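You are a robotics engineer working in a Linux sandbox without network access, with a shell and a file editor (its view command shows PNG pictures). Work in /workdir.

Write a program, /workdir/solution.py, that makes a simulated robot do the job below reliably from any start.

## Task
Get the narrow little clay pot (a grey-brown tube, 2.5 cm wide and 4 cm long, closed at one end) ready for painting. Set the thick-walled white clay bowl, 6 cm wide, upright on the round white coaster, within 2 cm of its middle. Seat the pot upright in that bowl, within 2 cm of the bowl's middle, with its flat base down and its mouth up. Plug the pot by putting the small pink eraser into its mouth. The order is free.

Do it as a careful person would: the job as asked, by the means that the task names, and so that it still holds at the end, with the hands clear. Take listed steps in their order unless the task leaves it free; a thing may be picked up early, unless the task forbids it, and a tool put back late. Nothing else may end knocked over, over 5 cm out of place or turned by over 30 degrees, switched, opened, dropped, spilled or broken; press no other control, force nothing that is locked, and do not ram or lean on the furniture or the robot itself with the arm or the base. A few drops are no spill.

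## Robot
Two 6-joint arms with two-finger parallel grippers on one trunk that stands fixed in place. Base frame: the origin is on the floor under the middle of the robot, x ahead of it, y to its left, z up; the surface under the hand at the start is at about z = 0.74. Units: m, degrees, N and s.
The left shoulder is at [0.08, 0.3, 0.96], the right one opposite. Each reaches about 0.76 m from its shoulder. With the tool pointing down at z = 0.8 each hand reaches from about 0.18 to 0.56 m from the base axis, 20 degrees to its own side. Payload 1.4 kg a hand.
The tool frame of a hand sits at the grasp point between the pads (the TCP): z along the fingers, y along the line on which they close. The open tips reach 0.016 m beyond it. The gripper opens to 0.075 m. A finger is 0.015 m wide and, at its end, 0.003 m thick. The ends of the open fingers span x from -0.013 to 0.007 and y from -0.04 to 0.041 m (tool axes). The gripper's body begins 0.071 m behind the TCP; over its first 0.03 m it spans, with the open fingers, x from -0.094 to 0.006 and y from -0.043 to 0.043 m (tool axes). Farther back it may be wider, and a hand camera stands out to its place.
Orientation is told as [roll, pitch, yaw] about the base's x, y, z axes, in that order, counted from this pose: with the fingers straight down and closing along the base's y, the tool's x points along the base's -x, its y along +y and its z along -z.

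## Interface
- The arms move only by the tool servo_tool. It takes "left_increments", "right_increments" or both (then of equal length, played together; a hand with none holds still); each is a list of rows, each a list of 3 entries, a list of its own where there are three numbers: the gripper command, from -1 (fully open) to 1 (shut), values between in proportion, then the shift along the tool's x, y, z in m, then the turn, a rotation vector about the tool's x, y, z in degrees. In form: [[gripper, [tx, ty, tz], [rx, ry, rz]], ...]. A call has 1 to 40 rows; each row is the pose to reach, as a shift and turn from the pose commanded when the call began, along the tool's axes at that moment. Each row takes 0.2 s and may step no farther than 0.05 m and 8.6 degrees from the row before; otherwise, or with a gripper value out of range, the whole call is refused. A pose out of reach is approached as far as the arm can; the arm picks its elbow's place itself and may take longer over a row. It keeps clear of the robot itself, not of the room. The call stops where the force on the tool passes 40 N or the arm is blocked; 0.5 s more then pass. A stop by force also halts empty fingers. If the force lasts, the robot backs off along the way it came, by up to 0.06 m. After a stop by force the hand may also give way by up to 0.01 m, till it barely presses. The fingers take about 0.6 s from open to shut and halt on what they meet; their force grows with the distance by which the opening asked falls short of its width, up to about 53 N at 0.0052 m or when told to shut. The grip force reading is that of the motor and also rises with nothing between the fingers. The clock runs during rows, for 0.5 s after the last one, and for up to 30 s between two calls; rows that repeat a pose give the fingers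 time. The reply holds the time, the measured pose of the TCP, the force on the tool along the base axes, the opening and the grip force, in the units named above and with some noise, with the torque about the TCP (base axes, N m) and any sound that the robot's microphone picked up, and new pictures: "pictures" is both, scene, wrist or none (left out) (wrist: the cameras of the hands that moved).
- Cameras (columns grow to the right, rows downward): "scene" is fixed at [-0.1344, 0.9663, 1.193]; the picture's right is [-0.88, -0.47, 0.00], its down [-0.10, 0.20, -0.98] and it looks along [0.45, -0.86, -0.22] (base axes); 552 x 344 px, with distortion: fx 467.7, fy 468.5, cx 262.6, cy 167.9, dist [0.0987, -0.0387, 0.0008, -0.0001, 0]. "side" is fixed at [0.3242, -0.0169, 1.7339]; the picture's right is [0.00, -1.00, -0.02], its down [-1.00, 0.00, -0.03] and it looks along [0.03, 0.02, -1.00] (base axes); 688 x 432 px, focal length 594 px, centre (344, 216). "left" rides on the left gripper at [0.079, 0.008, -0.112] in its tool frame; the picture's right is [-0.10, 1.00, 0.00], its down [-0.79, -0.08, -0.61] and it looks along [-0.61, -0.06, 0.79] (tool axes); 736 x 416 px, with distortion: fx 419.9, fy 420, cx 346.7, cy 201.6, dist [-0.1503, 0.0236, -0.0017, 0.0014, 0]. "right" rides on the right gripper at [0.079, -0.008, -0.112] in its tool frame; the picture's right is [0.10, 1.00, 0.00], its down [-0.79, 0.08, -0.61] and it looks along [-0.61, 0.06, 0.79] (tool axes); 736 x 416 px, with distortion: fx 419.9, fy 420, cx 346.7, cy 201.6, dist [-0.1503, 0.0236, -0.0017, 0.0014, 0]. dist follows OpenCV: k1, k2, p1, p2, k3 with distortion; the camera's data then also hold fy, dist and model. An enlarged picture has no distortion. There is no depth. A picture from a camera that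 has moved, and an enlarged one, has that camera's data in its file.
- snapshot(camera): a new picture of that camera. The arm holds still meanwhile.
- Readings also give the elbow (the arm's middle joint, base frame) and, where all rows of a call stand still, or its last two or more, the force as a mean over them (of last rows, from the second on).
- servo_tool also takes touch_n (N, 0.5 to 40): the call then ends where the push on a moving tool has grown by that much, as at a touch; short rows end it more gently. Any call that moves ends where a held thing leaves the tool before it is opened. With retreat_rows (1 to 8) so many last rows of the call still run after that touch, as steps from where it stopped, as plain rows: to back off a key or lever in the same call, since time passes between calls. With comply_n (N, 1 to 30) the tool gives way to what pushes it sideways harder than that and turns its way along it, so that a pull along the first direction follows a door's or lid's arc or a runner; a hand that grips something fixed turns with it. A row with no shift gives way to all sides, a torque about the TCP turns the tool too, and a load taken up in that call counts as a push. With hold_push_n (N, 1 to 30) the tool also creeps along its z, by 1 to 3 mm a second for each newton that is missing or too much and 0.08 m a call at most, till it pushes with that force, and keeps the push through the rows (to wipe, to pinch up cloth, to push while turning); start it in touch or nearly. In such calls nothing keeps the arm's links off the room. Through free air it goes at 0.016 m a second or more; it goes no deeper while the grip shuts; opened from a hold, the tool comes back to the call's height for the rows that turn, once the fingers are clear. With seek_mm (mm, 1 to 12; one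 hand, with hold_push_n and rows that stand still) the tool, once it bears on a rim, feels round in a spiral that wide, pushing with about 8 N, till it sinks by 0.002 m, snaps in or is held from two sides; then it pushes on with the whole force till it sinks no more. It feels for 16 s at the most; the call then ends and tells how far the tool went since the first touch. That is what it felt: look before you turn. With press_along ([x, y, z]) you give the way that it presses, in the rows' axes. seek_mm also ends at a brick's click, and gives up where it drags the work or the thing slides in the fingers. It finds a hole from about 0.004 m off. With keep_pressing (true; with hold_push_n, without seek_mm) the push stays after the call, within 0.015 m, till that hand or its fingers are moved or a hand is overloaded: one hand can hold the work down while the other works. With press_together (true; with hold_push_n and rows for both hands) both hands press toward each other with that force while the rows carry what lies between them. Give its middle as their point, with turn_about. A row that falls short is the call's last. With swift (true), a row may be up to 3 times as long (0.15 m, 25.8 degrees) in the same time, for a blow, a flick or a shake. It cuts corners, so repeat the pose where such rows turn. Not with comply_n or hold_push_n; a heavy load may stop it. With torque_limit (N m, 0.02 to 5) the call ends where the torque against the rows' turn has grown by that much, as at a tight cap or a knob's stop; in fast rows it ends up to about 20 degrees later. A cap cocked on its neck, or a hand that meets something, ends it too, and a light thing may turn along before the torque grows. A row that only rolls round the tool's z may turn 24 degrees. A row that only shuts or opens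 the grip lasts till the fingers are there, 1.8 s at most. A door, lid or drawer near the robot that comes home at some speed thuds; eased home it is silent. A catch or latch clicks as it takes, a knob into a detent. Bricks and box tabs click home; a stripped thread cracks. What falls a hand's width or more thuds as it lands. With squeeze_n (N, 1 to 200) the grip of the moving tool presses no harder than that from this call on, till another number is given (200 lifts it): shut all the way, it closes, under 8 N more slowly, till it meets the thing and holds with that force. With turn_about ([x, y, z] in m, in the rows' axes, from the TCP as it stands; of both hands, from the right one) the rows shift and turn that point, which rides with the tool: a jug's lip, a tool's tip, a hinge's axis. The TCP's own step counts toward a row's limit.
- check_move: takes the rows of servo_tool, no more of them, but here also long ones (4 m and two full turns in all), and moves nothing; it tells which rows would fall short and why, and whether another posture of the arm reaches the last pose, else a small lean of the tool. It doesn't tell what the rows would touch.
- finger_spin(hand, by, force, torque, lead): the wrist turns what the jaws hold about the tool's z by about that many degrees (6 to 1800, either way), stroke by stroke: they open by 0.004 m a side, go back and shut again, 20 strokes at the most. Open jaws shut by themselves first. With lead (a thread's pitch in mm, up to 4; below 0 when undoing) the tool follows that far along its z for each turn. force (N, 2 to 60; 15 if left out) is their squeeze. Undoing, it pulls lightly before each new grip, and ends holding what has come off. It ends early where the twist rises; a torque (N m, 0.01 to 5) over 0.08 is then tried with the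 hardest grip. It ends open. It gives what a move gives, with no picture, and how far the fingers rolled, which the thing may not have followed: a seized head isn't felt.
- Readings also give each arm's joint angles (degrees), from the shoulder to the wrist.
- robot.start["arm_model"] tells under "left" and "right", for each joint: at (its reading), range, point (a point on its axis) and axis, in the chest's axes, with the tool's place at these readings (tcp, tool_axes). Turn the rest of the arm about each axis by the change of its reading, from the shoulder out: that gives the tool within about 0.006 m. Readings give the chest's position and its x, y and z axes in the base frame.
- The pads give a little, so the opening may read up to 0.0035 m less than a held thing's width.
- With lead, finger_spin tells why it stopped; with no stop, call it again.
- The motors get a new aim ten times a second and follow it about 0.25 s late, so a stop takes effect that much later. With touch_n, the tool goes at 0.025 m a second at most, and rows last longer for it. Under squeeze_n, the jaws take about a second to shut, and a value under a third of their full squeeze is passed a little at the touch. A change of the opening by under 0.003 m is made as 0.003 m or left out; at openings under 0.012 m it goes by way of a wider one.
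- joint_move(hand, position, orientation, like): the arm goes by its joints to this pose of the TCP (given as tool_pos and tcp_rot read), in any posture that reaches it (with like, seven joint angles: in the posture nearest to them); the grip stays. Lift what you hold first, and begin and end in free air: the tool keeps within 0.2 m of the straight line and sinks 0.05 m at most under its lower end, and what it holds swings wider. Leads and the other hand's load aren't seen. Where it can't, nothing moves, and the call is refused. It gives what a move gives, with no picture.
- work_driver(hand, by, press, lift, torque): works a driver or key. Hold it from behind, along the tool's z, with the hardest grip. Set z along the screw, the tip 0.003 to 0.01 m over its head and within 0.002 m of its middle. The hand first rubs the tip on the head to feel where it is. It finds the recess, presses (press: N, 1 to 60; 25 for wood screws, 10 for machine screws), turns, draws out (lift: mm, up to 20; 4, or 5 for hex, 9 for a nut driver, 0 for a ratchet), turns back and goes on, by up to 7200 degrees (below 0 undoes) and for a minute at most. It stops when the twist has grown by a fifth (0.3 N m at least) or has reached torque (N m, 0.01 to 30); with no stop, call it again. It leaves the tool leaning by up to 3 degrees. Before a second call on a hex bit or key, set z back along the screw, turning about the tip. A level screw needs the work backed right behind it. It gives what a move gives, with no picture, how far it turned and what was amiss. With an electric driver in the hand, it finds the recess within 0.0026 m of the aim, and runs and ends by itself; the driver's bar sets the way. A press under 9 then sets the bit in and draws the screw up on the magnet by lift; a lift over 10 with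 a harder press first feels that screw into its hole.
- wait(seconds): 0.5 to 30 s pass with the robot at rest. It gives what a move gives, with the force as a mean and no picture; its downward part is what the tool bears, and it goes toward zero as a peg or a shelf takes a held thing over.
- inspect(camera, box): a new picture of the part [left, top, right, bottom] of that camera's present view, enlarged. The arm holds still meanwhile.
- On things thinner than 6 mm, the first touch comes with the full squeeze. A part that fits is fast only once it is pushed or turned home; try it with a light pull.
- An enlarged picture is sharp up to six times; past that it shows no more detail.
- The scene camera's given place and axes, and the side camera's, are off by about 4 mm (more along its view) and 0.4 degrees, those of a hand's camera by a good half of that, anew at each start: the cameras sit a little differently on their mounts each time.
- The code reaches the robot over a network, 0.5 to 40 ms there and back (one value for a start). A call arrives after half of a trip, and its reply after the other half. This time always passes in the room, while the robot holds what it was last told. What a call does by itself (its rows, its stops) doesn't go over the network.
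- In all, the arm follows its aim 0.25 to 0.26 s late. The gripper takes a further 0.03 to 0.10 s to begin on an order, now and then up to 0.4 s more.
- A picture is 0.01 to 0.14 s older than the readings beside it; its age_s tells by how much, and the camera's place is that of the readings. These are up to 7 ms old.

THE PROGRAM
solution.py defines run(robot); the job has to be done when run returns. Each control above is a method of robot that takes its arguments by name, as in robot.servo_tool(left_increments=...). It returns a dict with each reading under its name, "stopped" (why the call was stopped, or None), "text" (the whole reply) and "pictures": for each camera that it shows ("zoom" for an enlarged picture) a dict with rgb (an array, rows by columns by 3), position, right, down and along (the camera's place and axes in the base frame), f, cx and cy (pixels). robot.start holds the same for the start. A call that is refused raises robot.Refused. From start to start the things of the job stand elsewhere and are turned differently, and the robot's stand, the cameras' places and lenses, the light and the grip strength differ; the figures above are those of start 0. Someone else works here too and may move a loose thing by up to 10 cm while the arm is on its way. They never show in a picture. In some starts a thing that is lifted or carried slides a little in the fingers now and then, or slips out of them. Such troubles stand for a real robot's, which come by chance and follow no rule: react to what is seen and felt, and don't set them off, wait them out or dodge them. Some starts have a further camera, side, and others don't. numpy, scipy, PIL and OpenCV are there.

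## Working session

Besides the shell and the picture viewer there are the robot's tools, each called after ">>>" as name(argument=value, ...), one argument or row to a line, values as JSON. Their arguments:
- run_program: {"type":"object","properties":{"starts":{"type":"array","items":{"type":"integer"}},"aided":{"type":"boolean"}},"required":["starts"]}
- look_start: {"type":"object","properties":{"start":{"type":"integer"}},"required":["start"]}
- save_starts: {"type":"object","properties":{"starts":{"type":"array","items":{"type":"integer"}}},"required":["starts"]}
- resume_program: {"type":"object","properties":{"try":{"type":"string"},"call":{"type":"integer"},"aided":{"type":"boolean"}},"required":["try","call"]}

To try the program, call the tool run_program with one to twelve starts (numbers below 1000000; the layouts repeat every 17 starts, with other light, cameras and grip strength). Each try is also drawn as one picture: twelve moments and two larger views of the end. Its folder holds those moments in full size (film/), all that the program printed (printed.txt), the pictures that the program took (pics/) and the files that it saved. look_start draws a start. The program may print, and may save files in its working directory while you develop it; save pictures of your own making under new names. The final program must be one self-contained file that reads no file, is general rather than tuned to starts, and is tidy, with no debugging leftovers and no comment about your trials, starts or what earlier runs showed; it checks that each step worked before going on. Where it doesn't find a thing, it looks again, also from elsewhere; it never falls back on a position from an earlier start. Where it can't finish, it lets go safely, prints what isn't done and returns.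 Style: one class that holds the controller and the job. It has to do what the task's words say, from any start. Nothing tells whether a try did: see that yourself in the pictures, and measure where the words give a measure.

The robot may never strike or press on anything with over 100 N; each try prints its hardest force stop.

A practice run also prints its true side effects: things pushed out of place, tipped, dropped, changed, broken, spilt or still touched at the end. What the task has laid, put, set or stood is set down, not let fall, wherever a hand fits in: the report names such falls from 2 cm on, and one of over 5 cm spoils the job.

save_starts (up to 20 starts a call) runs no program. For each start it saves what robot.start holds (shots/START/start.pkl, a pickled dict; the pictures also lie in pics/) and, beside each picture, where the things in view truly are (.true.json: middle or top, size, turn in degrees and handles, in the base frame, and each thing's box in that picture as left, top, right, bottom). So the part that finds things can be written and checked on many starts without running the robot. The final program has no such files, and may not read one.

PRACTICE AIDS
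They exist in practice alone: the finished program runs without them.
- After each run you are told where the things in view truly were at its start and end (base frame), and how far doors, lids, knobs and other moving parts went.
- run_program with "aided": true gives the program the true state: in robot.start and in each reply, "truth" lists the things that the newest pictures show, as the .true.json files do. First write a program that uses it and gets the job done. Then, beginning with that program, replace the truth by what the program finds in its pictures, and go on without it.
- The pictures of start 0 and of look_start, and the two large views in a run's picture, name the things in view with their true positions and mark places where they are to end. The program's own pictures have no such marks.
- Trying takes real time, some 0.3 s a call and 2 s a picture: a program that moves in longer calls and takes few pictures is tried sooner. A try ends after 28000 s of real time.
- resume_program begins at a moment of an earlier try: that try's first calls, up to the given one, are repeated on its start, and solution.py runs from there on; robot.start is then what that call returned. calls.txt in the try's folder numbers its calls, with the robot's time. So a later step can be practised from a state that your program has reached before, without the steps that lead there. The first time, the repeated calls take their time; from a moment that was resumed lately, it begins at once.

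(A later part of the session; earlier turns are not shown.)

```bash
cd /workdir && wc -l src/* && cat src/a_base.py
```

```text
  505 src/a_base.py
  150 src/b_relief.py
  287 src/c_things.py
   75 src/d_head.py
  275 src/e_see.py
  280 src/f_move.py
  309 src/g_job.py
 1881 total
"""Set the clay bowl on the coaster, seat the clay pot in it and plug the pot with the eraser.

The hand cameras are located against the texture of the table, which also tells how far the
arms' readings are off. Stereo gives a relief of the table, and the four things, all bodies of
revolution, are measured by fitting their outlines to the pictures. Each carry is planned for
reach and clearance, watched by both hands and checked before the next one.
"""
from types import SimpleNamespace as Record

import cv2
import numpy as np
from scipy import ndimage
from scipy.interpolate import interp1d
from scipy.linalg import block_diag
from scipy.spatial import ConvexHull, KDTree
from scipy.spatial.transform import Rotation

HANDS = ("left", "right")
TABLE = 0.74
AREA = np.array([[0.28, -0.48], [0.84, 0.52]])  # corners of the mapped part of the table
CELL = 0.002
TALL = 0.19  # the height assumed for what cannot be seen
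UP = np.array([0.0, 0.0, 1.0])
DOWN = np.diag([-1.0, 1.0, -1.0])  # tool axes with the fingers straight down
FULL_OPENING = 0.075
STEP, DARK_INSIDE, DARK_LINE = range(3)  # kinds of edge
POTS = ("pot", "plugged pot")
LONG = POTS + ("eraser",)  # the things that can lie on their side

# Bodies of revolution, in mm as (radius, height above the base).
#   parts: convex pieces of the outside. A third is the plug, whose height varies: it only hides.
#   rings: further edges as (radius, height, outward normal, kind).
#   hollow: the inside, from its floor up.
#   roughness: how far the real thing departs from this.
POT_PARTS = [[(11.2, 0.0), (11.8, 0.9), (12.1, 35.0)],
             [(12.7, 35.0), (12.8, 36.5), (12.6, 38.6), (10.5, 40.0)]]
POT_RINGS = [(11.6, 34.4, (1, 0), DARK_LINE), (11.3, 0.1, (0, -1), STEP)]
SHAPES = {
    "coaster": Record(
        parts=[[(37.4, 0.0), (37.8, 2.0), (38.3, 5.2), (37.4, 7.0)]],
        rings=[(34.1, 6.9, (0, 1), DARK_LINE)],
        hollow=[(33.5, 6.5)], roughness=0.4),
    "bowl": Record(
        parts=[[(23.0, 0.0), (27.3, 3.7), (29.1, 9.2), (28.5, 14.0), (25.6, 17.7), (21.7, 19.8)]],
        rings=[(18.0, 17.6, (0, 1), DARK_INSIDE)],
        hollow=[(15.0, 10.7), (18.0, 17.6)], roughness=1.0),
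    "pot": Record(
        parts=POT_PARTS, rings=POT_RINGS + [(9.0, 39.2, (0, 1), DARK_INSIDE)],
        hollow=[(8.8, 4.0), (9.0, 39.2)], roughness=0.3),
    "plugged pot": Record(
        parts=POT_PARTS + [[(8.5, 40.0), (8.0, 42.0), (6.4, 46.0), (3.5, 48.0)]],
        rings=POT_RINGS + [(8.6, 39.4, (1, 0.5), STEP)], hollow=[], roughness=0.3),
    "eraser": Record(
        parts=[[(7.2, 0.0), (8.3, 2.3), (8.5, 10.1), (8.0, 17.7), (6.4, 21.9), (3.5, 24.2)]],
        rings=[], hollow=[], roughness=0.3),
}

# One finger in the tool's axes, as (x, distance outward from its gripping face, z).
FINGER_PARTS = [
    [(0.007, 0, 0.015), (0.007, 0.002, 0.014), (-0.004, 0, 0.0165), (-0.004, 0.002, 0.016),
     (-0.022, 0, -0.004), (-0.020, 0.005, -0.005), (0.007, 0, -0.018), (0.007, 0.008, -0.018)],
    [(-0.022, 0, -0.004), (-0.020, 0.005, -0.005), (0.007, 0, -0.018), (0.007, 0.008, -0.018),
     (0.008, 0.024, -0.052), (0.008, 0.024, -0.070), (0.008, 0, -0.070), (-0.050, 0, -0.044),
     (-0.050, 0.012, -0.050)],
    [(-0.050, 0, -0.044), (-0.050, 0.012, -0.050), (-0.094, 0, -0.062), (-0.094, 0.024, -0.064),
     (-0.094, 0.024, -0.072), (0.008, 0.024, -0.070), (0.008, 0, -0.070)]]
# Edges of a finger that its own camera sees against the table, in the same terms.
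FINGER_EDGES = [[(0.0070, 0.0087, -0.0180), (0.0070, 0.0030, 0.0090)],
                [(0.0050, 0.0, 0.0155), (-0.0033, 0.0, 0.0159)],
                [(-0.0076, 0.0, 0.0131), (-0.0216, 0.0, -0.0038)]]
# The rest of the hand as boxes (low corner, high corner): rail, motor, wrist, camera.
HAND_BOXES = [((-0.094, -0.045, -0.100), (0.008, 0.045, -0.064)),
              ((-0.080, -0.035, -0.135), (-0.010, 0.035, -0.100)),
              ((-0.092, -0.052, -0.240), (0.012, 0.052, -0.135)),
              ((0.069, -0.024, -0.140), (0.103, 0.024, -0.104))]
CAMERA = np.array([0.079, 0.0, -0.112])
SIGHT = np.array([-0.44, 0.0, 0.898])  # the line of sight that passes clear of the finger tips
PAD_MIDDLE = -0.001

SUPPORTS = {"eraser": "pot", "bowl": "coaster", "plugged pot": "bowl"}
ENTRY = {None: 0.0, "coaster": 0.001, "bowl": 0.009, "pot": 0.009}  # how far a thing sinks into its support
AIM = {None: 0.01, "coaster": 0.003, "bowl": 0.0015, "pot": 0.0008}  # how well it is centred over it
LEAST_ENTRY = 0.0055  # of the eraser into the pot, before it is let go
FLUSH = 0.051  # the top of the eraser over the pot's base, once it is well in
PINK = 0.15
FOUND = {"coaster": 0.35, "bowl": 0.35, "pot": 0.4, "plugged pot": 0.4, "eraser": 0.5}  # share of edges
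# Where the pads take a thing: (height on its axis, depth along the fingers). The first is for seating it.
POT_GRASPS = [(0.029, 0.009), (0.029, 0.013), (0.020, 0.009), (0.020, 0.013), (0.011, 0.009)]
GRASPS = {"bowl": [(0.0145, 0.009)], "pot": POT_GRASPS, "plugged pot": POT_GRASPS,
          "eraser": [(0.018, 0.009), (0.017, 0.012), (0.011, 0.012)]}
LEANS = np.radians(np.arange(-135, 136, 5))
SPINS = np.radians(np.arange(0, 360, 10))
HOVER = 0.045
SQUEEZE = 20
WIDE_BERTH = 0.0145  # a clearance of the hand that leaves nothing to wish for
ARMS_APART = 0.12
PLAY = np.radians([0.08, 0.76, 0.38, 0.2, 0.15, 0.2])  # how far friction lets each joint trail its aim
SAG = np.radians([0.0, -0.14, -0.12, 0.0, 0.0, 0.0])  # from each joint to the middle of that play
JITTER = np.radians([0.06, 0.15, 0.2, 0.15, 0.15, 0.15])  # scatter of a joint that is moved
STILL = np.radians(0.05)  # a joint's move that is too small to try
CARE = np.array([1, 1, 0.5, 0.035, 0.035, 0.008])  # weights of the tool's shift and turn in fine moves
JOINT_CHOICES = np.array(list(np.ndindex(*[2] * 6)))

# Poses of the left hand, and mirrored of the right one, for a survey: x, y, z, yaw, pitch.
TOUR = [(0.43, 0.29, 0.99, 0, 7), (0.34, 0.30, 0.98, 0, 0), (0.34, 0.225, 0.98, -8, 0),
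        (0.35, 0.15, 0.98, -20, 0), (0.43, 0.14, 0.99, -20, 7), (0.43, 0.215, 0.99, -10, 7),
        (0.515, 0.135, 1.0, -15, 24), (0.52, 0.205, 1.0, -8, 21), (0.52, 0.275, 1.0, 0, 20)]
TOUR_SHIFTS = [(0.0, 0.0, 0.0), (0.01, 0.07, 0.0), (-0.04, -0.015, 0.02)]  # for looking from elsewhere
SURVEY_PASSES = [(0.002, 0.06), (0.002, 0.016), (0.001, 0.004)]
CLOSE_PASSES = [(0.002, 0.024), (0.0012, 0.008), (0.0007, 0.003)]
MOST_STEPS = 26
MOST_TROUBLES = 10


# ---------------------------------------------------------------- geometry

def unit(v):
    return v / np.maximum(np.linalg.norm(v, axis=-1, keepdims=True), 1e-12)


def skew(v):
    """Matrices of the cross product with v."""
    upper = np.zeros(np.shape(v) + (3,))
    upper[..., 0, 1], upper[..., 0, 2], upper[..., 1, 2] = -v[..., 2], v[..., 1], -v[..., 0]
    return upper - np.swapaxes(upper, -1, -2)


def turn(axis, angle):
    """Rotation matrices about unit axes, in radians."""
    cross = skew(np.asarray(axis, float))
    angle = np.asarray(angle, float)[..., None, None]
    return np.eye(3) + np.sin(angle) * cross + (1 - np.cos(angle)) * (cross @ cross)


def turn_by(vector):
    return turn(unit(vector), np.linalg.norm(vector, axis=-1))


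def rotation_vector(matrix):
    return Rotation.from_matrix(matrix).as_rotvec()


def apply(matrices, vectors):
    return np.einsum("...ij,...j->...i", matrices, vectors)


def angle_about(axis, start, end):
    return np.arctan2(np.cross(start, end) @ axis,
                      (start * end).sum(-1) - (start @ axis) * (end @ axis))


def frame(axis):
    """Axes whose z is the given one; for a level axis their x points up."""
    first = UP if abs(axis[2]) < 0.7 else np.array([1.0, 0.0, 0.0])
    x = unit(first - axis * (first @ axis))
    return np.array([x, np.cross(axis, x), axis]).T


def turn_onto(start, end):
    """The least rotation that takes one direction to another."""
    return turn(unit(np.cross(start, end)), np.arccos(np.clip(start @ end, -1, 1)))


def degrees_between(a, b):
    return np.degrees(np.arccos(np.clip((a * b).sum(-1), -1, 1)))


def tool_axes(yaw, pitch):
    """Tool axes for fingers that lean forward by pitch toward the bearing yaw, in degrees."""
    return turn(UP, np.radians(yaw)) @ turn([0, 1, 0], -np.radians(pitch)) @ DOWN


def read_tool(reading, hand):
    angles = Rotation.from_euler("xyz", reading[hand + "_tcp_rot"], degrees=True)
    return np.array(reading[hand + "_tool_pos"]), angles.as_matrix() @ DOWN


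def finger_points(points, side, opening):
    return (np.asarray(points) + [0, opening / 2, 0]) * [1, side, 1]


def box_corners(low, high):
    return np.array(np.meshgrid(*zip(low, high))).reshape(3, -1).T


def hand_parts(opening):
    """Convex pieces of the hand, each as its corners in the tool's axes."""
    fingers = [finger_points(part, side, opening) for side in (-1, 1) for part in FINGER_PARTS]
    return fingers + [box_corners(*box) for box in HAND_BOXES]


def hand_points(opening):
    """Points all over the hand, and how much farther than the finger tips each is to keep off."""
    points = []
    for corners in hand_parts(opening):
        share = np.linspace(0, 1, 21)[:, None, None, None]
        lines = (share * corners[:, None] + (1 - share) * corners).reshape(-1, 3)
        spacing = 0.005 if corners[:, 2].max() > 0 else 0.018
        points += [corners, lines[np.unique(np.round(lines / spacing), axis=0, return_index=True)[1]]]
    points = np.vstack(points)
    return points, np.clip(0.08 * (np.linalg.norm(points * [1, 0, 1], axis=1) - 0.025), 0, 0.009)


def blocked(parts, eyes, points, margin):
    """Which lines from eyes to points pass within a margin of one of the convex parts."""
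    hit = False
    for planes in parts:
        start = points @ planes[:, :3].T + planes[:, 3] - margin
        rate = (eyes - points) @ planes[:, :3].T
        crossing = -start / np.where(rate == 0, 1e-12, rate)
        hit = hit | (np.where(rate < 0, crossing, 0).max(-1) < np.where(rate < 0, 1, crossing).min(-1))
    return hit


def faces(corners):
    return ConvexHull(corners).equations


# ---------------------------------------------------------------- arms

def make_arm(start, hand):
    """The six real joints of an arm, as they stand at the start."""
    model = start["arm_model"][hand]
    chest, chest_axes = np.array(start["chest position"]), np.array(start["chest axes"])
    real = np.ptp(model["range"], axis=1) > 0
    arm = Record(real=real, at=np.radians(model["at"])[real], limits=np.radians(model["range"])[real],
                 points=np.array(model["point"])[real] @ chest_axes + chest,
                 axes=unit(np.array(model["axis"])[real] @ chest_axes),
                 p=np.array(model["tcp"]) @ chest_axes + chest,
                 R=Rotation.from_matrix((model["tool_axes"] @ chest_axes).T).as_matrix())
    arm.aim, arm.doubt, arm.bias = inverse(arm, *read_tool(start, hand))[0], np.full(6, 0.2), SAG
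    return arm


def forward(arm, q):
    """Tool place, tool axes, joint points and joint axes for joint angles q."""
    R, shift = np.broadcast_to(np.eye(3), q.shape[:-1] + (3, 3)), np.zeros(3)
    points, axes = [], []
    for i in range(6):
        points.append(R @ arm.points[i] + shift)
        axes.append(R @ arm.axes[i])
        R = R @ turn(arm.axes[i], q[..., i] - arm.at[i])
        shift = points[-1] - R @ arm.points[i]
    return R @ arm.p + shift, R @ arm.R, np.stack(points, -2), np.stack(axes, -2)


def inverse(arm, p, R):
    """Joint angles (elbow up) for tool poses, and the degrees left to the nearest limit."""
    base, shoulder, elbow, pitch_joint, swing_joint, roll_joint = arm.points
    yaw_axis, pitch_axis, _, _, swing_axis, roll_axis = arm.axes
    wrist = roll_joint + roll_axis * ((swing_joint - roll_joint) @ roll_axis)
    R = R @ arm.R.T
    aim = p + R @ (wrist - arm.p) - base
    yaw = angle_about(yaw_axis, wrist - base, aim)
    R, aim = turn(yaw_axis, -yaw) @ R, apply(turn(yaw_axis, -yaw), aim) + base
    pitch = angle_about(pitch_axis, np.cross(pitch_axis, roll_axis),
                        np.cross(pitch_axis, R @ roll_axis))
    R = turn(pitch_axis, -pitch) @ R
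    swing = angle_about(swing_axis, roll_axis, R @ roll_axis)
    roll = angle_about(roll_axis, swing_axis, turn(swing_axis, -swing) @ R @ swing_axis)
    span = aim + turn(pitch_axis, pitch) @ (pitch_joint - wrist) - shoulder
    upper, lower = elbow - shoulder, pitch_joint - elbow
    a, b = np.linalg.norm(upper), np.linalg.norm(lower)
    cosine = ((span * span).sum(-1) - a * a - b * b) / (2 * a * b)
    bend = np.arccos(np.clip(cosine, -1, 1))
    fold = bend - angle_about(pitch_axis, upper, lower)
    lift = angle_about(pitch_axis, upper + turn(pitch_axis, fold) @ lower, span)
    q = arm.at + np.stack([yaw, lift, fold, pitch - lift - fold, swing, roll], -1)
    q = (q + np.pi) % (2 * np.pi) - np.pi
    room = np.minimum(q - arm.limits[:, 0], arm.limits[:, 1] - q).min(-1)
    return q, np.degrees(np.minimum(room, (bend - np.radians(18)) / 2))


def jacobian(arm, q):
    """The tool's shift and turn (rows) for a turn of each joint (columns)."""
    p, _, points, axes = forward(arm, q)
    return np.swapaxes(np.concatenate([np.cross(axes, p[..., None, :] - points), axes], -1), -1, -2)


def error_modes(arm, q):
    """Likely ways in which the true tool pose (shift, turn) departs from its reading at q.

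    Each column is one standard deviation of a joint's offset, its sag or play under the
    hand's weight, or the seat of the tool or of the arm's base."""
    p, R, points, axes = forward(arm, q)
    joints = jacobian(arm, q)
    weight = p + R @ [-0.04, 0.0, -0.11]
    lever = np.cross(axes, weight[..., None, :] - points)[..., None, :, 2]
    tool, base = np.zeros(joints.shape), np.zeros(joints.shape) + np.eye(6)
    tool[..., :3, :3] = tool[..., 3:, 3:] = R
    base[..., :3, 3:] = -skew(p - arm.points[0])
    return np.concatenate([
        joints * np.radians([0.3, 0.4, 0.5, 2.5, 2.5, 2.5]),
        joints * lever * np.radians([0.0, 1.5, 2.0, 7.0, 7.0, 0.0]),
        joints * np.tanh(lever / 0.01) * np.radians([0.0, 0.0, 0.0, 0.3, 0.3, 0.0]),
        tool * [0.002, 0.002, 0.002, 0.006, 0.006, 0.006],
        base * [0.002, 0.002, 0.003, 0.002, 0.002, 0.002]], -1)


def local_error(q, others):
    """Covariance of the part of the error that is shared by similar postures only."""
    near = np.exp(-((q[..., None, :] - others) ** 2).sum(-1) / (2 * 0.5 ** 2))
    return near[..., None] * np.repeat([0.0007, 0.004], 3) ** 2


# ---------------------------------------------------------------- pictures

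def make_view(picture, opening=None):
    """A picture without distortion, as logarithms of its colours, with its camera."""
    rgb, f = picture["rgb"], picture["f"]
    centre = np.array([picture["cx"], picture["cy"]]) - 0.5
    valid = np.ones(rgb.shape[:2], np.uint8)
    if np.any(picture.get("dist", 0)):
        rim = np.array(rgb.shape[1::-1]) // 14
        old = np.array([[f, 0, centre[0]], [0, picture.get("fy", f), centre[1]], [0, 0, 1]])
        centre = centre + rim
        new = np.array([[f, 0, centre[0]], [0, f, centre[1]], [0, 0, 1]])
        maps = cv2.initUndistortRectifyMap(old, np.array(picture["dist"], float), None, new,
                                           tuple(rgb.shape[1::-1] + 2 * rim), cv2.CV_32FC1)
        rgb = cv2.remap(rgb, *maps, cv2.INTER_CUBIC, borderMode=cv2.BORDER_REPLICATE)
        valid = cv2.remap(valid, *maps, cv2.INTER_NEAREST)
    axes = np.array([picture["right"], picture["down"], picture["along"]]).T
    return Record(rgb=rgb, valid=valid, free=valid, f=f, centre=centre, opening=opening,
                  p=np.array(picture["position"], float),
                  R=Rotation.from_matrix(axes).as_matrix())


def log_colours(rgb):
    return cv2.LUT(rgb, np.log(np.arange(256, dtype=np.float32) + 12))


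def project(view, points):
    """Pixels and depths of points."""
    local = (points - view.p) @ view.R
    depth = np.maximum(local[..., 2], 1e-3)
    return view.f * local[..., :2] / depth[..., None] + view.centre, depth


def plane_to_picture(view, origin, first, second):
    """Homography from the grid origin + column * first + row * second to the picture."""
    lens = np.array([[view.f, 0, view.centre[0]], [0, view.f, view.centre[1]], [0, 0, 1]])
    return lens @ view.R.T @ np.array([first, second, origin - view.p]).T


def warp(image, homography, size, smooth=True):
    kind = cv2.INTER_LINEAR if smooth else cv2.INTER_NEAREST
    return cv2.warpPerspective(image, homography, tuple(size), flags=kind | cv2.WARP_INVERSE_MAP)


def sample(image, pixels, smooth=True):
    flat = pixels.reshape(len(pixels), -1, 2).astype(np.float32)
    values = cv2.remap(image, flat, None, cv2.INTER_LINEAR if smooth else cv2.INTER_NEAREST)
    return values.reshape(pixels.shape[:-1] + image.shape[2:])


def mask_parts(view, parts, margin):
    """The picture's valid pixels, less those within a margin (m) of the given convex parts."""
    free = view.valid.copy()
    for corners in parts:
        pixels, depth = project(view, corners)
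        if depth.min() > 0.004:
            hull = cv2.convexHull(np.int32(np.round(np.clip(pixels, -2e4, 2e4))))
            cv2.fillConvexPoly(free, hull, 0)
            cv2.polylines(free, [hull], True, 0, int(2 * margin * view.f / depth.max()) + 1)
    return free


# ---------------------------------------------------------------- locating the cameras

def table_footprint(view, x, y):
    """The length of table that one pixel covers at the places (x, y)."""
    dx, dy, dz = x - view.p[0], y - view.p[1], TABLE - view.p[2]
    depth = dx * view.R[0, 2] + dy * view.R[1, 2] + dz * view.R[2, 2]
    return np.where(depth > 0, depth * np.sqrt(dx * dx + dy * dy + dz * dz) / (-dz * view.f), 1.0)


def table_cover(view, spacing, pitch, low=AREA[0], high=AREA[1]):
    """On a grid of this spacing, where the view shows the table sharply enough for that pitch."""
    x, y = (np.arange(a, b, spacing) for a, b in zip(low, high))
    grid = plane_to_picture(view, np.r_[low, TABLE], [0, spacing, 0], [spacing, 0, 0])
    seen = warp(view.free, grid, (len(y), len(x)), smooth=False) > 0
    return seen & (table_footprint(view, x[:, None], y) < 2.5 * pitch)


def flatten(view, pitch, low, high):
    """The fine texture of the table, as this view shows it, seen from straight above."""
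    seen = table_cover(view, pitch, pitch, low, high).astype(np.float32)
    fine = plane_to_picture(view, np.r_[low - pitch / 4, TABLE], [0, pitch / 2, 0], [pitch / 2, 0, 0])
    grey = warp(log_colours(cv2.cvtColor(view.rgb, cv2.COLOR_RGB2GRAY)), fine,
                2 * np.array(seen.shape[::-1]))
    grey = cv2.resize(grey, seen.shape[::-1], interpolation=cv2.INTER_AREA)
    seen = cv2.erode(seen, np.ones((3, 3)))

    def blur(image, sigma):
        total = cv2.GaussianBlur(seen, (0, 0), sigma)
        return cv2.GaussianBlur(image * seen, (0, 0), sigma) / (total + 1e-6)

    texture = blur(grey, 0.8) - blur(grey, 3.5)
    texture *= seen / np.sqrt(blur(texture * texture, 5) + 0.008 ** 2)
    return Record(texture=texture, seen=seen, pitch=pitch, low=low, view=view)


def peak_offset(w):
    """Where the top of a 3 x 3 window lies, between its pixels; None on a mere ridge."""
    mixed = (w[0, 0] + w[2, 2] - w[0, 2] - w[2, 0]) / 4
    down, across = w[0, 1] + w[2, 1] - 2 * w[1, 1], w[1, 0] + w[1, 2] - 2 * w[1, 1]
    if (down + across) / 2 + np.hypot((down - across) / 2, mixed) > -0.02:
        return None
    slope_down, slope_across = (w[2, 1] - w[0, 1]) / 2, (w[1, 2] - w[1, 0]) / 2
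    step = [mixed * slope_across - across * slope_down, mixed * slope_down - down * slope_across]
    return np.clip(np.array(step) / (down * across - mixed * mixed), -1, 1)


def match_table(a, b, reach):
    """Rays of two flattened views that meet on the table, or None if too few do."""
    half = 12
    both = cv2.erode(a.seen * b.seen, np.ones((2 * half + 1,) * 2), borderValue=0)
    if both.sum() < 600:
        return None
    corners = cv2.cornerMinEigenVal(a.texture, 2 * half - 3) * both
    tile = max(8, int(np.sqrt(both.sum() / 200)))
    padded, pairs = np.pad(b.texture, reach), []
    for top, left in np.unique(np.argwhere(corners[::2, ::2] > 1e-3) * 2 // tile, axis=0) * tile:
        window = corners[top:top + tile, left:left + tile]
        row, col = np.add(np.unravel_index(window.argmax(), window.shape), (top, left))
        patch = a.texture[row - half:row + half + 1, col - half:col + half + 1]
        around = padded[row - half:row + half + 1 + 2 * reach, col - half:col + half + 1 + 2 * reach]
        score = cv2.matchTemplate(around, patch, cv2.TM_CCOEFF_NORMED)
        i, j = np.unravel_index(score.argmax(), score.shape)
        if score[i, j] > 0.5 and 0 < min(i, j) and max(i, j) < 2 * reach:
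            offset = peak_offset(score[i - 1:i + 2, j - 1:j + 2])
            if offset is not None:
                pairs.append([(row, col), offset + (row + i - reach, col + j - reach)])
    if len(pairs) < 12:
        return None
    pairs = np.array(pairs)
    _, agree = cv2.findHomography(pairs[:, 0], pairs[:, 1], cv2.RANSAC, 1.2)
    if agree is None or agree.sum() < 12:
        return None
    places = np.insert(a.low + a.pitch * pairs[agree[:, 0] > 0], 2, TABLE, axis=2)
    return Record(rays=[(places[:, k] - flat.view.p) @ flat.view.R for k, flat in enumerate((a, b))],
                  pitch=a.pitch)


def table_hits(view, rays):
    """Where rays meet the table, and how that changes with the camera's shift and turn."""
    rays = rays @ view.R.T
    rays = rays * (TABLE - view.p[2]) / rays[:, 2:]
    along = np.tile(np.eye(3)[:2], (len(rays), 1, 1))
    along[:, :, 2] = -rays[:, :2] / rays[:, 2:]
    return view.p[:2] + rays[:, :2], np.concatenate([along, -along @ skew(rays)], 2)


def match_equations(a, b, match, slack):
    """Weighted linear equations in the twelve pose changes of two matched views."""
    (hits_a, change_a), (hits_b, change_b) = table_hits(a, match.rays[0]), table_hits(b, match.rays[1])
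    gap, change = hits_a - hits_b, np.concatenate([change_a, -change_b], 2)
    change[:, :, [2, 8]] -= gap[:, :, None] / (a.p[2] + b.p[2] - 2 * TABLE)  # no gain by shrinking
    misfit = np.linalg.norm(gap, axis=1) / (0.5 * match.pitch * slack)
    weight = 1 / (1.5 * match.pitch * np.sqrt(1 + misfit ** 2))
    return (change * weight[:, None, None]).reshape(-1, 12), (gap * weight[:, None]).ravel()


def match_misfit(a, b, match):
    gap = table_hits(a, match.rays[0])[0] - table_hits(b, match.rays[1])[0]
    return np.median(np.linalg.norm(gap, axis=1))


def reading_error(view):
    """Shift and turn of the tool from its reading, and how the camera's pose changes them."""
    rotation = view.R @ view.read_R.T
    lever = rotation @ (view.tool[0] - view.read_p)
    change = np.eye(6)
    change[:3, 3:] = -skew(lever)
    return np.r_[view.p + lever - view.tool[0], rotation_vector(rotation)], change


def error_covariance(views):
    """Joint covariance of the reading errors at the views of one arm."""
    modes, q = np.concatenate([v.modes for v in views]), np.array([v.q for v in views])
    local = np.einsum("ijk,kl->ikjl", local_error(q, q), np.eye(6)).reshape(len(modes), -1)
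    noise = np.tile(np.repeat([0.0003, 0.0015], 3), len(views))
    return modes @ modes.T + local + np.diag(noise ** 2)


def adjust_views(views, first, matches, slacks):
    """Move the cameras from the first on, so that rays meet and the arms' errors stay plausible."""
    slots = np.arange(6 * len(views)).reshape(-1, 6)
    groups = [[i for i, v in enumerate(views) if v.hand == hand] for hand in HANDS]
    priors = [np.linalg.inv(error_covariance([views[i] for i in group])) for group in groups]
    for slack in slacks:
        normal, slope = np.zeros((slots.size, slots.size)), np.zeros(slots.size)
        for pair, match in matches.items():
            change, gap = match_equations(views[pair[0]], views[pair[1]], match, slack)
            k = slots[list(pair)].ravel()
            normal[np.ix_(k, k)] += change.T @ change
            slope[k] += change.T @ gap
        for group, prior in zip(groups, priors):
            errors, changes = zip(*(reading_error(views[i]) for i in group))
            change, k = block_diag(*changes), slots[group].ravel()
            normal[np.ix_(k, k)] += change.T @ prior @ change
            slope[k] += change.T @ prior @ np.concatenate(errors)
        steps = -np.linalg.solve(normal[6 * first:, 6 * first:], slope[6 * first:])
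        for view, step in zip(views[first:], steps.reshape(-1, 6)):
            view.p, view.R = view.p + step[:3], turn_by(step[3:]) @ view.R
```

```bash
cd /workdir && cat src/d_head.py src/f_move.py
```

```text
# ---------------------------------------------------------------- grips

def gaping(name):
    """The opening with which the fingers go round a thing."""
    return min(2 * radius_of(name) + 0.015, FULL_OPENING)


def nominal_grips(name):
    """Poses of a thing in the tool's axes, in arrays by grasp and by lean of the fingers."""
    heights, depths = np.array(GRASPS[name]).T[:, :, None, None]
    axis = np.stack([-np.sin(LEANS), 0 * LEANS, -np.cos(LEANS)], -1) + 0 * heights
    return Record(p=[PAD_MIDDLE, 0, 0] + depths * UP - heights * axis, axis=axis)


def tool_poses(grip, pose):
    """For each spin about the thing's axis, the tool's pose that has the thing at a pose."""
    across = unit([0, 1, 0] - grip.axis * grip.axis[..., 1:2])
    back = np.stack([np.cross(across, grip.axis), across, grip.axis], -2)
    R = frame(pose.axis) @ turn(UP, SPINS) @ back[..., None, :, :]
    return pose.p - apply(R, grip.p[..., None, :]), R


def in_tool(pose, p, R):
    return make_pose((pose.p - p) @ R, pose.axis @ R)


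def in_base(grip, p, R):
    return make_pose(p + R @ grip.p, R @ grip.axis)


def is_upright(pose, degrees=25):
    return degrees_between(pose.axis, UP) < degrees


def is_standing(pose):
    return abs(pose.p[2] - TABLE) < 0.004 and is_upright(pose, 8)


def apart(a, b):
    return np.linalg.norm((a - b)[:2])


def require(condition, trouble):
    if not condition:
        raise RuntimeError(trouble)


class PotJob:
    """The controller of both arms, and the job. A step that goes wrong raises RuntimeError."""

    def __init__(self, robot):
        self.robot = robot
        self.reading = robot.start
        self.arms = {hand: make_arm(robot.start, hand) for hand in HANDS}
        self.views, self.errors = [], {}
        self.seat_fits = {hand: [] for hand in HANDS}
        self.seats = {hand: np.zeros(3) for hand in HANDS}  # fingers, from where the camera expects them
        self.grips = {hand: -1.0 for hand in HANDS}
        self.clutter = np.full(cell_centres().shape[:2], TALL)  # relief without the job's things
        self.spots, self.shunned = [], []  # places on the table for setting things down, and failed ones
        self.things = {}  # name: pose, for the things that stand or lie somewhere
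        self.last_seen = {}
        self.lost = set()  # things that were not where they had been
        self.surveyed = False  # whether all has gone as expected since the last survey
        self.held = None
        self.pot = "pot"  # or "plugged pot"
        self.pressed = False  # whether the eraser was pushed into the pot
        self.level_offset = np.zeros(3)  # from the bowl's middle to where its floor is level
        self.allowed_tilt = 4.0  # of the pot in the bowl; it grows with each try

    @staticmethod
    def other(hand):
        return HANDS[hand == "left"]

    # ------------------------------------------------------------ moving

    def note(self, reply):
        if "left_tool_pos" in reply:
            self.reading = reply
        return reply

    def way(self, hand, start, end):
        """Joint angles along a straight line between poses as read, turning as the joints would."""
        arm, share = self.arms[hand], np.linspace(0, 1, 25)[:, None]
        first, last = inverse(arm, *start)[0], inverse(arm, *end)[0]
        R = forward(arm, first + share * (last - first))[1]
        return np.clip(inverse(arm, start[0] + share * (end[0] - start[0]), R)[0], *arm.limits.T)

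    def drive(self, paths, step, rests=1):
        """Take the arms along joint paths, at so many metres a row.

        A joint sticks until its aim leads it by its play, so the aims lead by that much."""
        aims, senses, lengths = {}, {}, []
        for hand, q in paths.items():
            arm = self.arms[hand]
            senses[hand] = np.clip(np.gradient(q, axis=0) * len(q) / STILL, -1, 1)
            led = np.clip(q + arm.bias + senses[hand] * PLAY, *arm.limits.T)
            aims[hand] = np.vstack([arm.aim, led])
            p, R = forward(arm, aims[hand])[:2]
            lengths += [np.linalg.norm(np.diff(p, axis=0), axis=1) / step,
                        np.linalg.norm(np.diff(R, axis=0), axis=(1, 2)) / np.radians(8)]
        along = np.r_[0, np.cumsum(np.max(lengths, axis=0) + 1e-6)]
        marks = np.linspace(0, along[-1], int(along[-1]) + 2)[1:]
        for part in np.array_split(marks, len(marks) // 34 + 1):
            rows = {hand + "_increments": self.rows(hand, interp1d(along, aims[hand], axis=0)(
                np.r_[part, [part[-1]] * rests])) for hand in paths}
            reply = self.note(self.robot.servo_tool(**rows, pictures="none"))
            trouble = reply["stopped"] or "out of reach" * ("out of reach" in reply["text"])
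            for hand in paths if trouble else []:
                self.arms[hand].aim, self.arms[hand].doubt = self.joints(hand), np.full(6, 5.0)
            self.check_hold()
            require(not trouble, f"a move fell short: {trouble}")
        for hand, q in paths.items():
            self.learn_friction(self.arms[hand], q[-1] - q[0], q[-1] - self.joints(hand), senses[hand][-1])

    @staticmethod
    def learn_friction(arm, asked, lack, senses):
        """Joints that stayed stuck get more lead for a while; the others tell where the aims truly are."""
        moved = np.abs(senses) == 1
        stuck = moved & (senses * lack > 0.6 * np.abs(asked))
        gain = (moved & ~stuck) * arm.doubt / (arm.doubt + 1)
        arm.aim = arm.aim - gain * (lack + arm.bias - SAG)
        arm.doubt = (1 - gain) * arm.doubt + 0.002
        boost = senses * np.minimum(0.4 * np.abs(lack) + STILL, 5 * STILL)
        arm.bias = np.where(stuck, arm.bias + boost, SAG + 0.7 * (arm.bias - SAG))

    def rows(self, hand, aims):
        """Rows of servo_tool for a series of joint aims, the last of which is kept in mind."""
        arm = self.arms[hand]
        (here, axes), (p, R) = forward(arm, arm.aim)[:2], forward(arm, aims)[:2]
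        arm.aim = aims[-1]
        return [[self.grips[hand], shift.tolist(), turning.tolist()] for shift, turning
                in zip((p - here) @ axes, np.degrees(rotation_vector(axes.T @ R)))]

    def glide(self, goals, step=0.03, rests=1):
        """Move the hands straight to true poses."""
        self.drive({hand: self.way(hand, read_tool(self.reading, hand), self.as_read(hand, *goal))
                    for hand, goal in goals.items()}, step, rests)

    def nudge(self, hand, p, R, step=0.01):
        """A short move to a true pose, by only those joints that help more than they jitter."""
        q, (here, axes) = self.joints(hand), self.tool(hand)
        wanted = CARE * np.r_[p - here, rotation_vector(R @ axes.T)]
        effects = CARE[:, None] * jacobian(self.arms[hand], q) * JOINT_CHOICES[:, None]
        moves = np.linalg.pinv(effects) @ wanted
        costs = ((apply(effects, moves) - wanted) ** 2).sum(1) + 0.7 * ((effects * JITTER) ** 2).sum((1, 2))
        self.drive({hand: np.linspace(q, q + moves[costs.argmin()], 2)}, step, rests=0)

    def settle(self, hand, p, R, tolerance=0.001, step=0.01):
        """Move to a true pose nearby, and correct until the readings are within a tolerance of it."""
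        if np.linalg.norm(p - self.tool(hand)[0]) > 0.012:
            self.glide({hand: (p, R)}, step, rests=0)
        for _ in range(8):
            here, axes = self.tool(hand)
            if np.linalg.norm(CARE * np.r_[p - here, rotation_vector(R @ axes.T)]) < tolerance:
                break
            self.nudge(hand, p, R, step)

    def relax(self, hand):
        """Put the aims in the middle of the joints' play, where the arm holds still."""
        self.drive({hand: np.array([self.joints(hand)] * 2)}, 0.02, rests=0)

    def check_hold(self):
        if self.held is not None and self.opening(self.held.hand) < self.held.width - 0.006:
            name, self.held = self.held.name, None
            raise RuntimeError(f"the {name} slipped from the fingers")

    def set_fingers(self, hand, opening, **options):
        self.relax(hand)
        self.grips[hand] = float(np.clip(1 - 2 * opening / FULL_OPENING, -1, 1))
        rows = [[self.grips[hand], [0, 0, 0], [0, 0, 0]]] * 3
        self.note(self.robot.servo_tool(**{hand + "_increments": rows}, pictures="none", **options))

    def sink(self, hand, p, R, way_up, depth):
        """Go down a line, to at most a depth past a true pose, until something bears the hand.

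        Returns how far it stays short of that pose."""
        height, stalls = (self.tool(hand)[0] - p) @ way_up, 0
        while height > 0.001 - depth and stalls < (3 if height > 0.0015 else 1):
            self.nudge(hand, p + max(height - 0.003, -depth) * way_up, R, 0.006)
            before, height = height, (self.tool(hand)[0] - p) @ way_up
            stalls += before - height < 0.0008
        self.arms[hand].bias = SAG
        return height

    def raise_hand(self, hand, rise, step=0.01):
        p, R = self.tool(hand)
        self.glide({hand: (p + rise * UP, R)}, step)

    def arm_points(self, hand, p, R):
        """Points on a hand and along its forearm, at true poses of the tool."""
        arm = self.arms[hand]
        joints = forward(arm, inverse(arm, p, R)[0])[2]
        forearm = np.linspace(joints[..., 2, :], joints[..., 3, :], 20, axis=-2)
        return np.concatenate([p[..., None, :] + hand_points(self.opening(hand))[0] @ np.swapaxes(R, -1, -2),
                               forearm], -2)

    def obstacles(self, hand):
        """The relief, with the other arm as a tall block, and with wherever a lost thing may be."""
        points = self.arm_points(self.other(hand), *self.tool(self.other(hand)))
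        block = np.zeros(self.clutter.shape)
        np.maximum.at(block, cell_index(points), points[:, 2] - TABLE + 0.1)
        relief = np.maximum(self.relief(), widen(block, 0.016))
        for name in self.lost & set(self.things):
            relief = np.maximum(relief, widen(heights_of(name, self.things[name]), 0.1))
        return relief

    def travel(self, hand, p, R):
        """Bring a hand to a true pose: up, across and down, as low as clears all on the way."""
        clear = clearance(self.obstacles(hand))
        points, margins = hand_points(self.opening(hand))
        if self.holds(hand):
            load = hull_points(self.held.name, self.held.grip)
            points, margins = np.vstack([points, load]), np.r_[margins, np.zeros(len(load))]
        start, axes = self.tool(hand)
        best = None
        for height in np.arange(min(start[2], p[2]), max(start[2], p[2], 0.99) + 0.01, 0.01):
            first, last = (np.r_[place[:2], max(place[2], height)] for place in (start, p))
            q = self.way(hand, self.as_read(hand, first, axes), self.as_read(hand, last, R))
            places, turns = self.as_true(hand, *forward(self.arms[hand], q)[:2])
            gap = (clear(places[:, None] + points @ np.swapaxes(turns, 1, 2)) - margins).min()
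            if best is None or gap > best[0] + 0.002:
                best = gap, first, last
            if gap > WIDE_BERTH:
                break
        _, first, last = best
        for leg in [(first, axes)] * int(first[2] > start[2]) + [(last, R)] + [(p, R)] * int(last[2] > p[2]):
            self.glide({hand: leg}, 0.02 if self.holds(hand) else 0.03)

    def park(self, hand):
        goal = np.array([0.33, 0.34 if hand == "left" else -0.34, 0.98])
        if np.linalg.norm(self.tool(hand)[0] - goal) > 0.03:
            self.travel(hand, goal, DOWN)

    # ------------------------------------------------------------ planning

    def room(self, hand, p, R):
        """Degrees to the nearest joint limit at true poses."""
        room = inverse(self.arms[hand], p, R)[1]
        near = room > -8
        room[near] = inverse(self.arms[hand], *self.as_read(hand, p[near], R[near]))[1]
        return room

    def rate(self, hand, name, p, R, clear):
        """How well the hand can take or leave a thing at these poses: 1 with ease, under 0 not."""
        score = np.full(p.shape[:-1], -1.0)
        good = (R[..., 2, 2] < -0.3) & (np.abs(R[..., 2, 1]) < 0.3)
        score[good] = np.minimum(self.room(hand, p[good], R[good]),
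                                 self.room(hand, p[good] + HOVER * UP, R[good]) + 2) / 10
        good = score > 0.2
        score[~good] = -1
        points, margins = hand_points(gaping(name))
        tips = hand_points(2 * radius_of(name) + 0.004)[0]
        tips = tips[tips[:, 2] > 0.005]
        points, margins = np.vstack([points, tips]), np.r_[margins, np.zeros(len(tips))]
        gaps = (clear(p[good][:, None] + points @ np.swapaxes(R[good], 1, 2)) - margins).min(1)
        reach, R = score[good], R[good]
        forward_way = unit((p[good] - self.arms[hand].points[0]) * [1, 1, 0])
        awkward = np.linalg.norm(R[:, :, 1] - np.cross(UP, forward_way), axis=1)
        score[good] = (np.minimum(reach, gaps / 0.008).clip(-1, 1) + 0.04 * reach.clip(0, 2) + 4 * gaps
                       - 0.05 * awkward - 0.4 * np.abs(R[:, 2, 1]) - 0.3 * (1 + R[:, 2, 2])
                       - 0.3 * R[:, 2, 0].clip(0))
        return score

    def clearance_for(self, name, coming=0):
        """Clearance from all but a thing. The fingers may come close to the rim that it goes into."""
        relief = self.relief(name)
        if name == "eraser":
            relief = np.maximum(self.relief(name, "pot"), heights_of("pot", self.things["pot"]) - 0.006)
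        if name == "bowl":
            relief = self.relief(name, "coaster")
        return clearance(np.maximum(relief, coming))

    def stops(self, name, start):
        """Poses on the table in which a thing may be left for a while, each with a cost."""
        axes = [UP] + [turn(UP, a)[:, 0] for a in np.radians(np.arange(0, 360, 30))
                       if name in LONG and not is_upright(start)]
        others = [(pose.p, 0.16 if other in self.lost else 0.085) for other, pose in self.things.items()
                  if other != name] + [(place, 0.06) for place in self.shunned]
        return [(resting(name, spot, axis), 0.1 + 0.05 * cost + 0.2 * apart(spot, start.p[:2])
                 + 0.2 * apart(spot, self.things["coaster"].p[:2]))
                for spot, cost in self.spots if all(apart(spot, place[:2]) > gap for place, gap in others)
                for axis in axes]

    def plan(self, name, goal, direct=True, coming=0):
        """The first carry of the best way to bring a thing to its goal, by way of the table if need be.

        The relief that is coming will be in the way by the time of the last carry."""
        grips, start = nominal_grips(name), self.things[name]
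        now, later = self.clearance_for(name), self.clearance_for(name, coming)

        def ratings(pose, clear):
            return np.array([self.rate(hand, name, *tool_poses(grips, pose), clear).max(-1) for hand in HANDS])

        def chain(first, rest):
            return np.minimum(first, rest) + 0.08 * rest.clip(0)

        taking, ending = ratings(start, now), ratings(goal, later)
        ending[:, 1:] = -1
        value = chain(ratings(start, later), ending) - 9 * (not direct or not is_upright(start, 45))
        options = [(value.max(), value, goal)]
        stops = self.stops(name, start)
        if value.max() < 0.77 and stops:
            stops, costs = zip(*stops)
            upright = np.array([is_upright(stop) for stop in stops])[:, None, None, None]
            again = np.array([ratings(stop, later) for stop in stops])
            askew = [np.roll(again, steps, -1) - 0.12 * abs(steps) for steps in range(-2, 3)]
            leaving = np.where(upright & (name in LONG), np.max(askew, axis=0), again)
            onward = np.where(upright, np.minimum(again, ending), -9)
            for carries in range(1, 4):
                arriving = np.minimum(leaving, onward.max((1, 2, 3), keepdims=True))
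                arriving -= np.reshape(costs, upright.shape)
                options += [(value.max() - 0.15 * carries, value, stop)
                            for value, stop in zip(chain(taking, arriving), stops)]
                onward = np.minimum(again, arriving.max(0))
        _, value, place = max(options, key=lambda option: option[0])
        require(value.max() > -0.75, f"no way was found to take the {name}")
        hand, *which = np.unravel_index((value + 0.02 * taking).argmax(), value.shape)
        grip = make_pose(grips.p[tuple(which)], grips.axis[tuple(which)])
        p, R = tool_poses(grip, start)
        return Record(name=name, hand=HANDS[hand], grip=grip, value=value.max(),
                      R=R[self.rate(HANDS[hand], name, p, R, now).argmax()],
                      stop=None if place is goal else place)

    def outlook(self, hand, target, beside=None):
        """A pose from which a hand's camera sees a place well, and across another line of sight."""
        shoulder = self.arms[hand].points[0]
        bearing = np.degrees(np.arctan2(*(target - shoulder)[1::-1]))
        yaw, pitch, distance = (a.ravel() for a in np.meshgrid(
            np.arange(-70, 71, 10), np.arange(-10, 46, 5), np.arange(0.19, 0.45, 0.025)))
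        R = tool_axes(bearing + yaw, pitch)
        eyes = target - distance[:, None] * (R @ SIGHT)
        p = eyes - R @ CAMERA
        good = self.room(hand, p, R) > 4
        p, R, eyes, distance = p[good], R[good], eyes[good], distance[good]
        points, margins = hand_points(self.opening(hand))
        gaps = (clearance(self.obstacles(hand))(p[:, None] + points @ np.swapaxes(R, 1, 2)) - margins).min(1)
        marks = target + box_corners((-0.008, -0.008, -0.004), (0.008, 0.008, 0.004))
        parts = [faces(corners) for corners in self.hand_corners(self.other(hand))]
        seen = (over_relief(eyes[:, None], marks, self.clutter)
                & ~blocked(parts, eyes[:, None], marks, 0.0)).mean(1)
        sight = unit(target - eyes)
        worker = KDTree(self.arm_points(self.other(hand), *self.tool(self.other(hand))))
        elbow_room = worker.query(self.arm_points(hand, p, R)[:, ::4], distance_upper_bound=0.2)[0].min(1)
        score = 2 * seen - 1.5 * distance - 9 * (gaps < WIDE_BERTH) - 9 * (elbow_room < ARMS_APART)
        if beside is None:
            score -= sight[:, 2]
        else:
            across = np.abs(np.cross(unit(sight * [1, 1, 0]), unit(beside * [1, 1, 0]))[:, 2])
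            score += np.minimum(across, 0.85) - 2 * np.abs(sight[:, 2] + 0.5)
        if not len(score) or score.max() < -4:
            return None
        return p[score.argmax()], R[score.argmax()]
```

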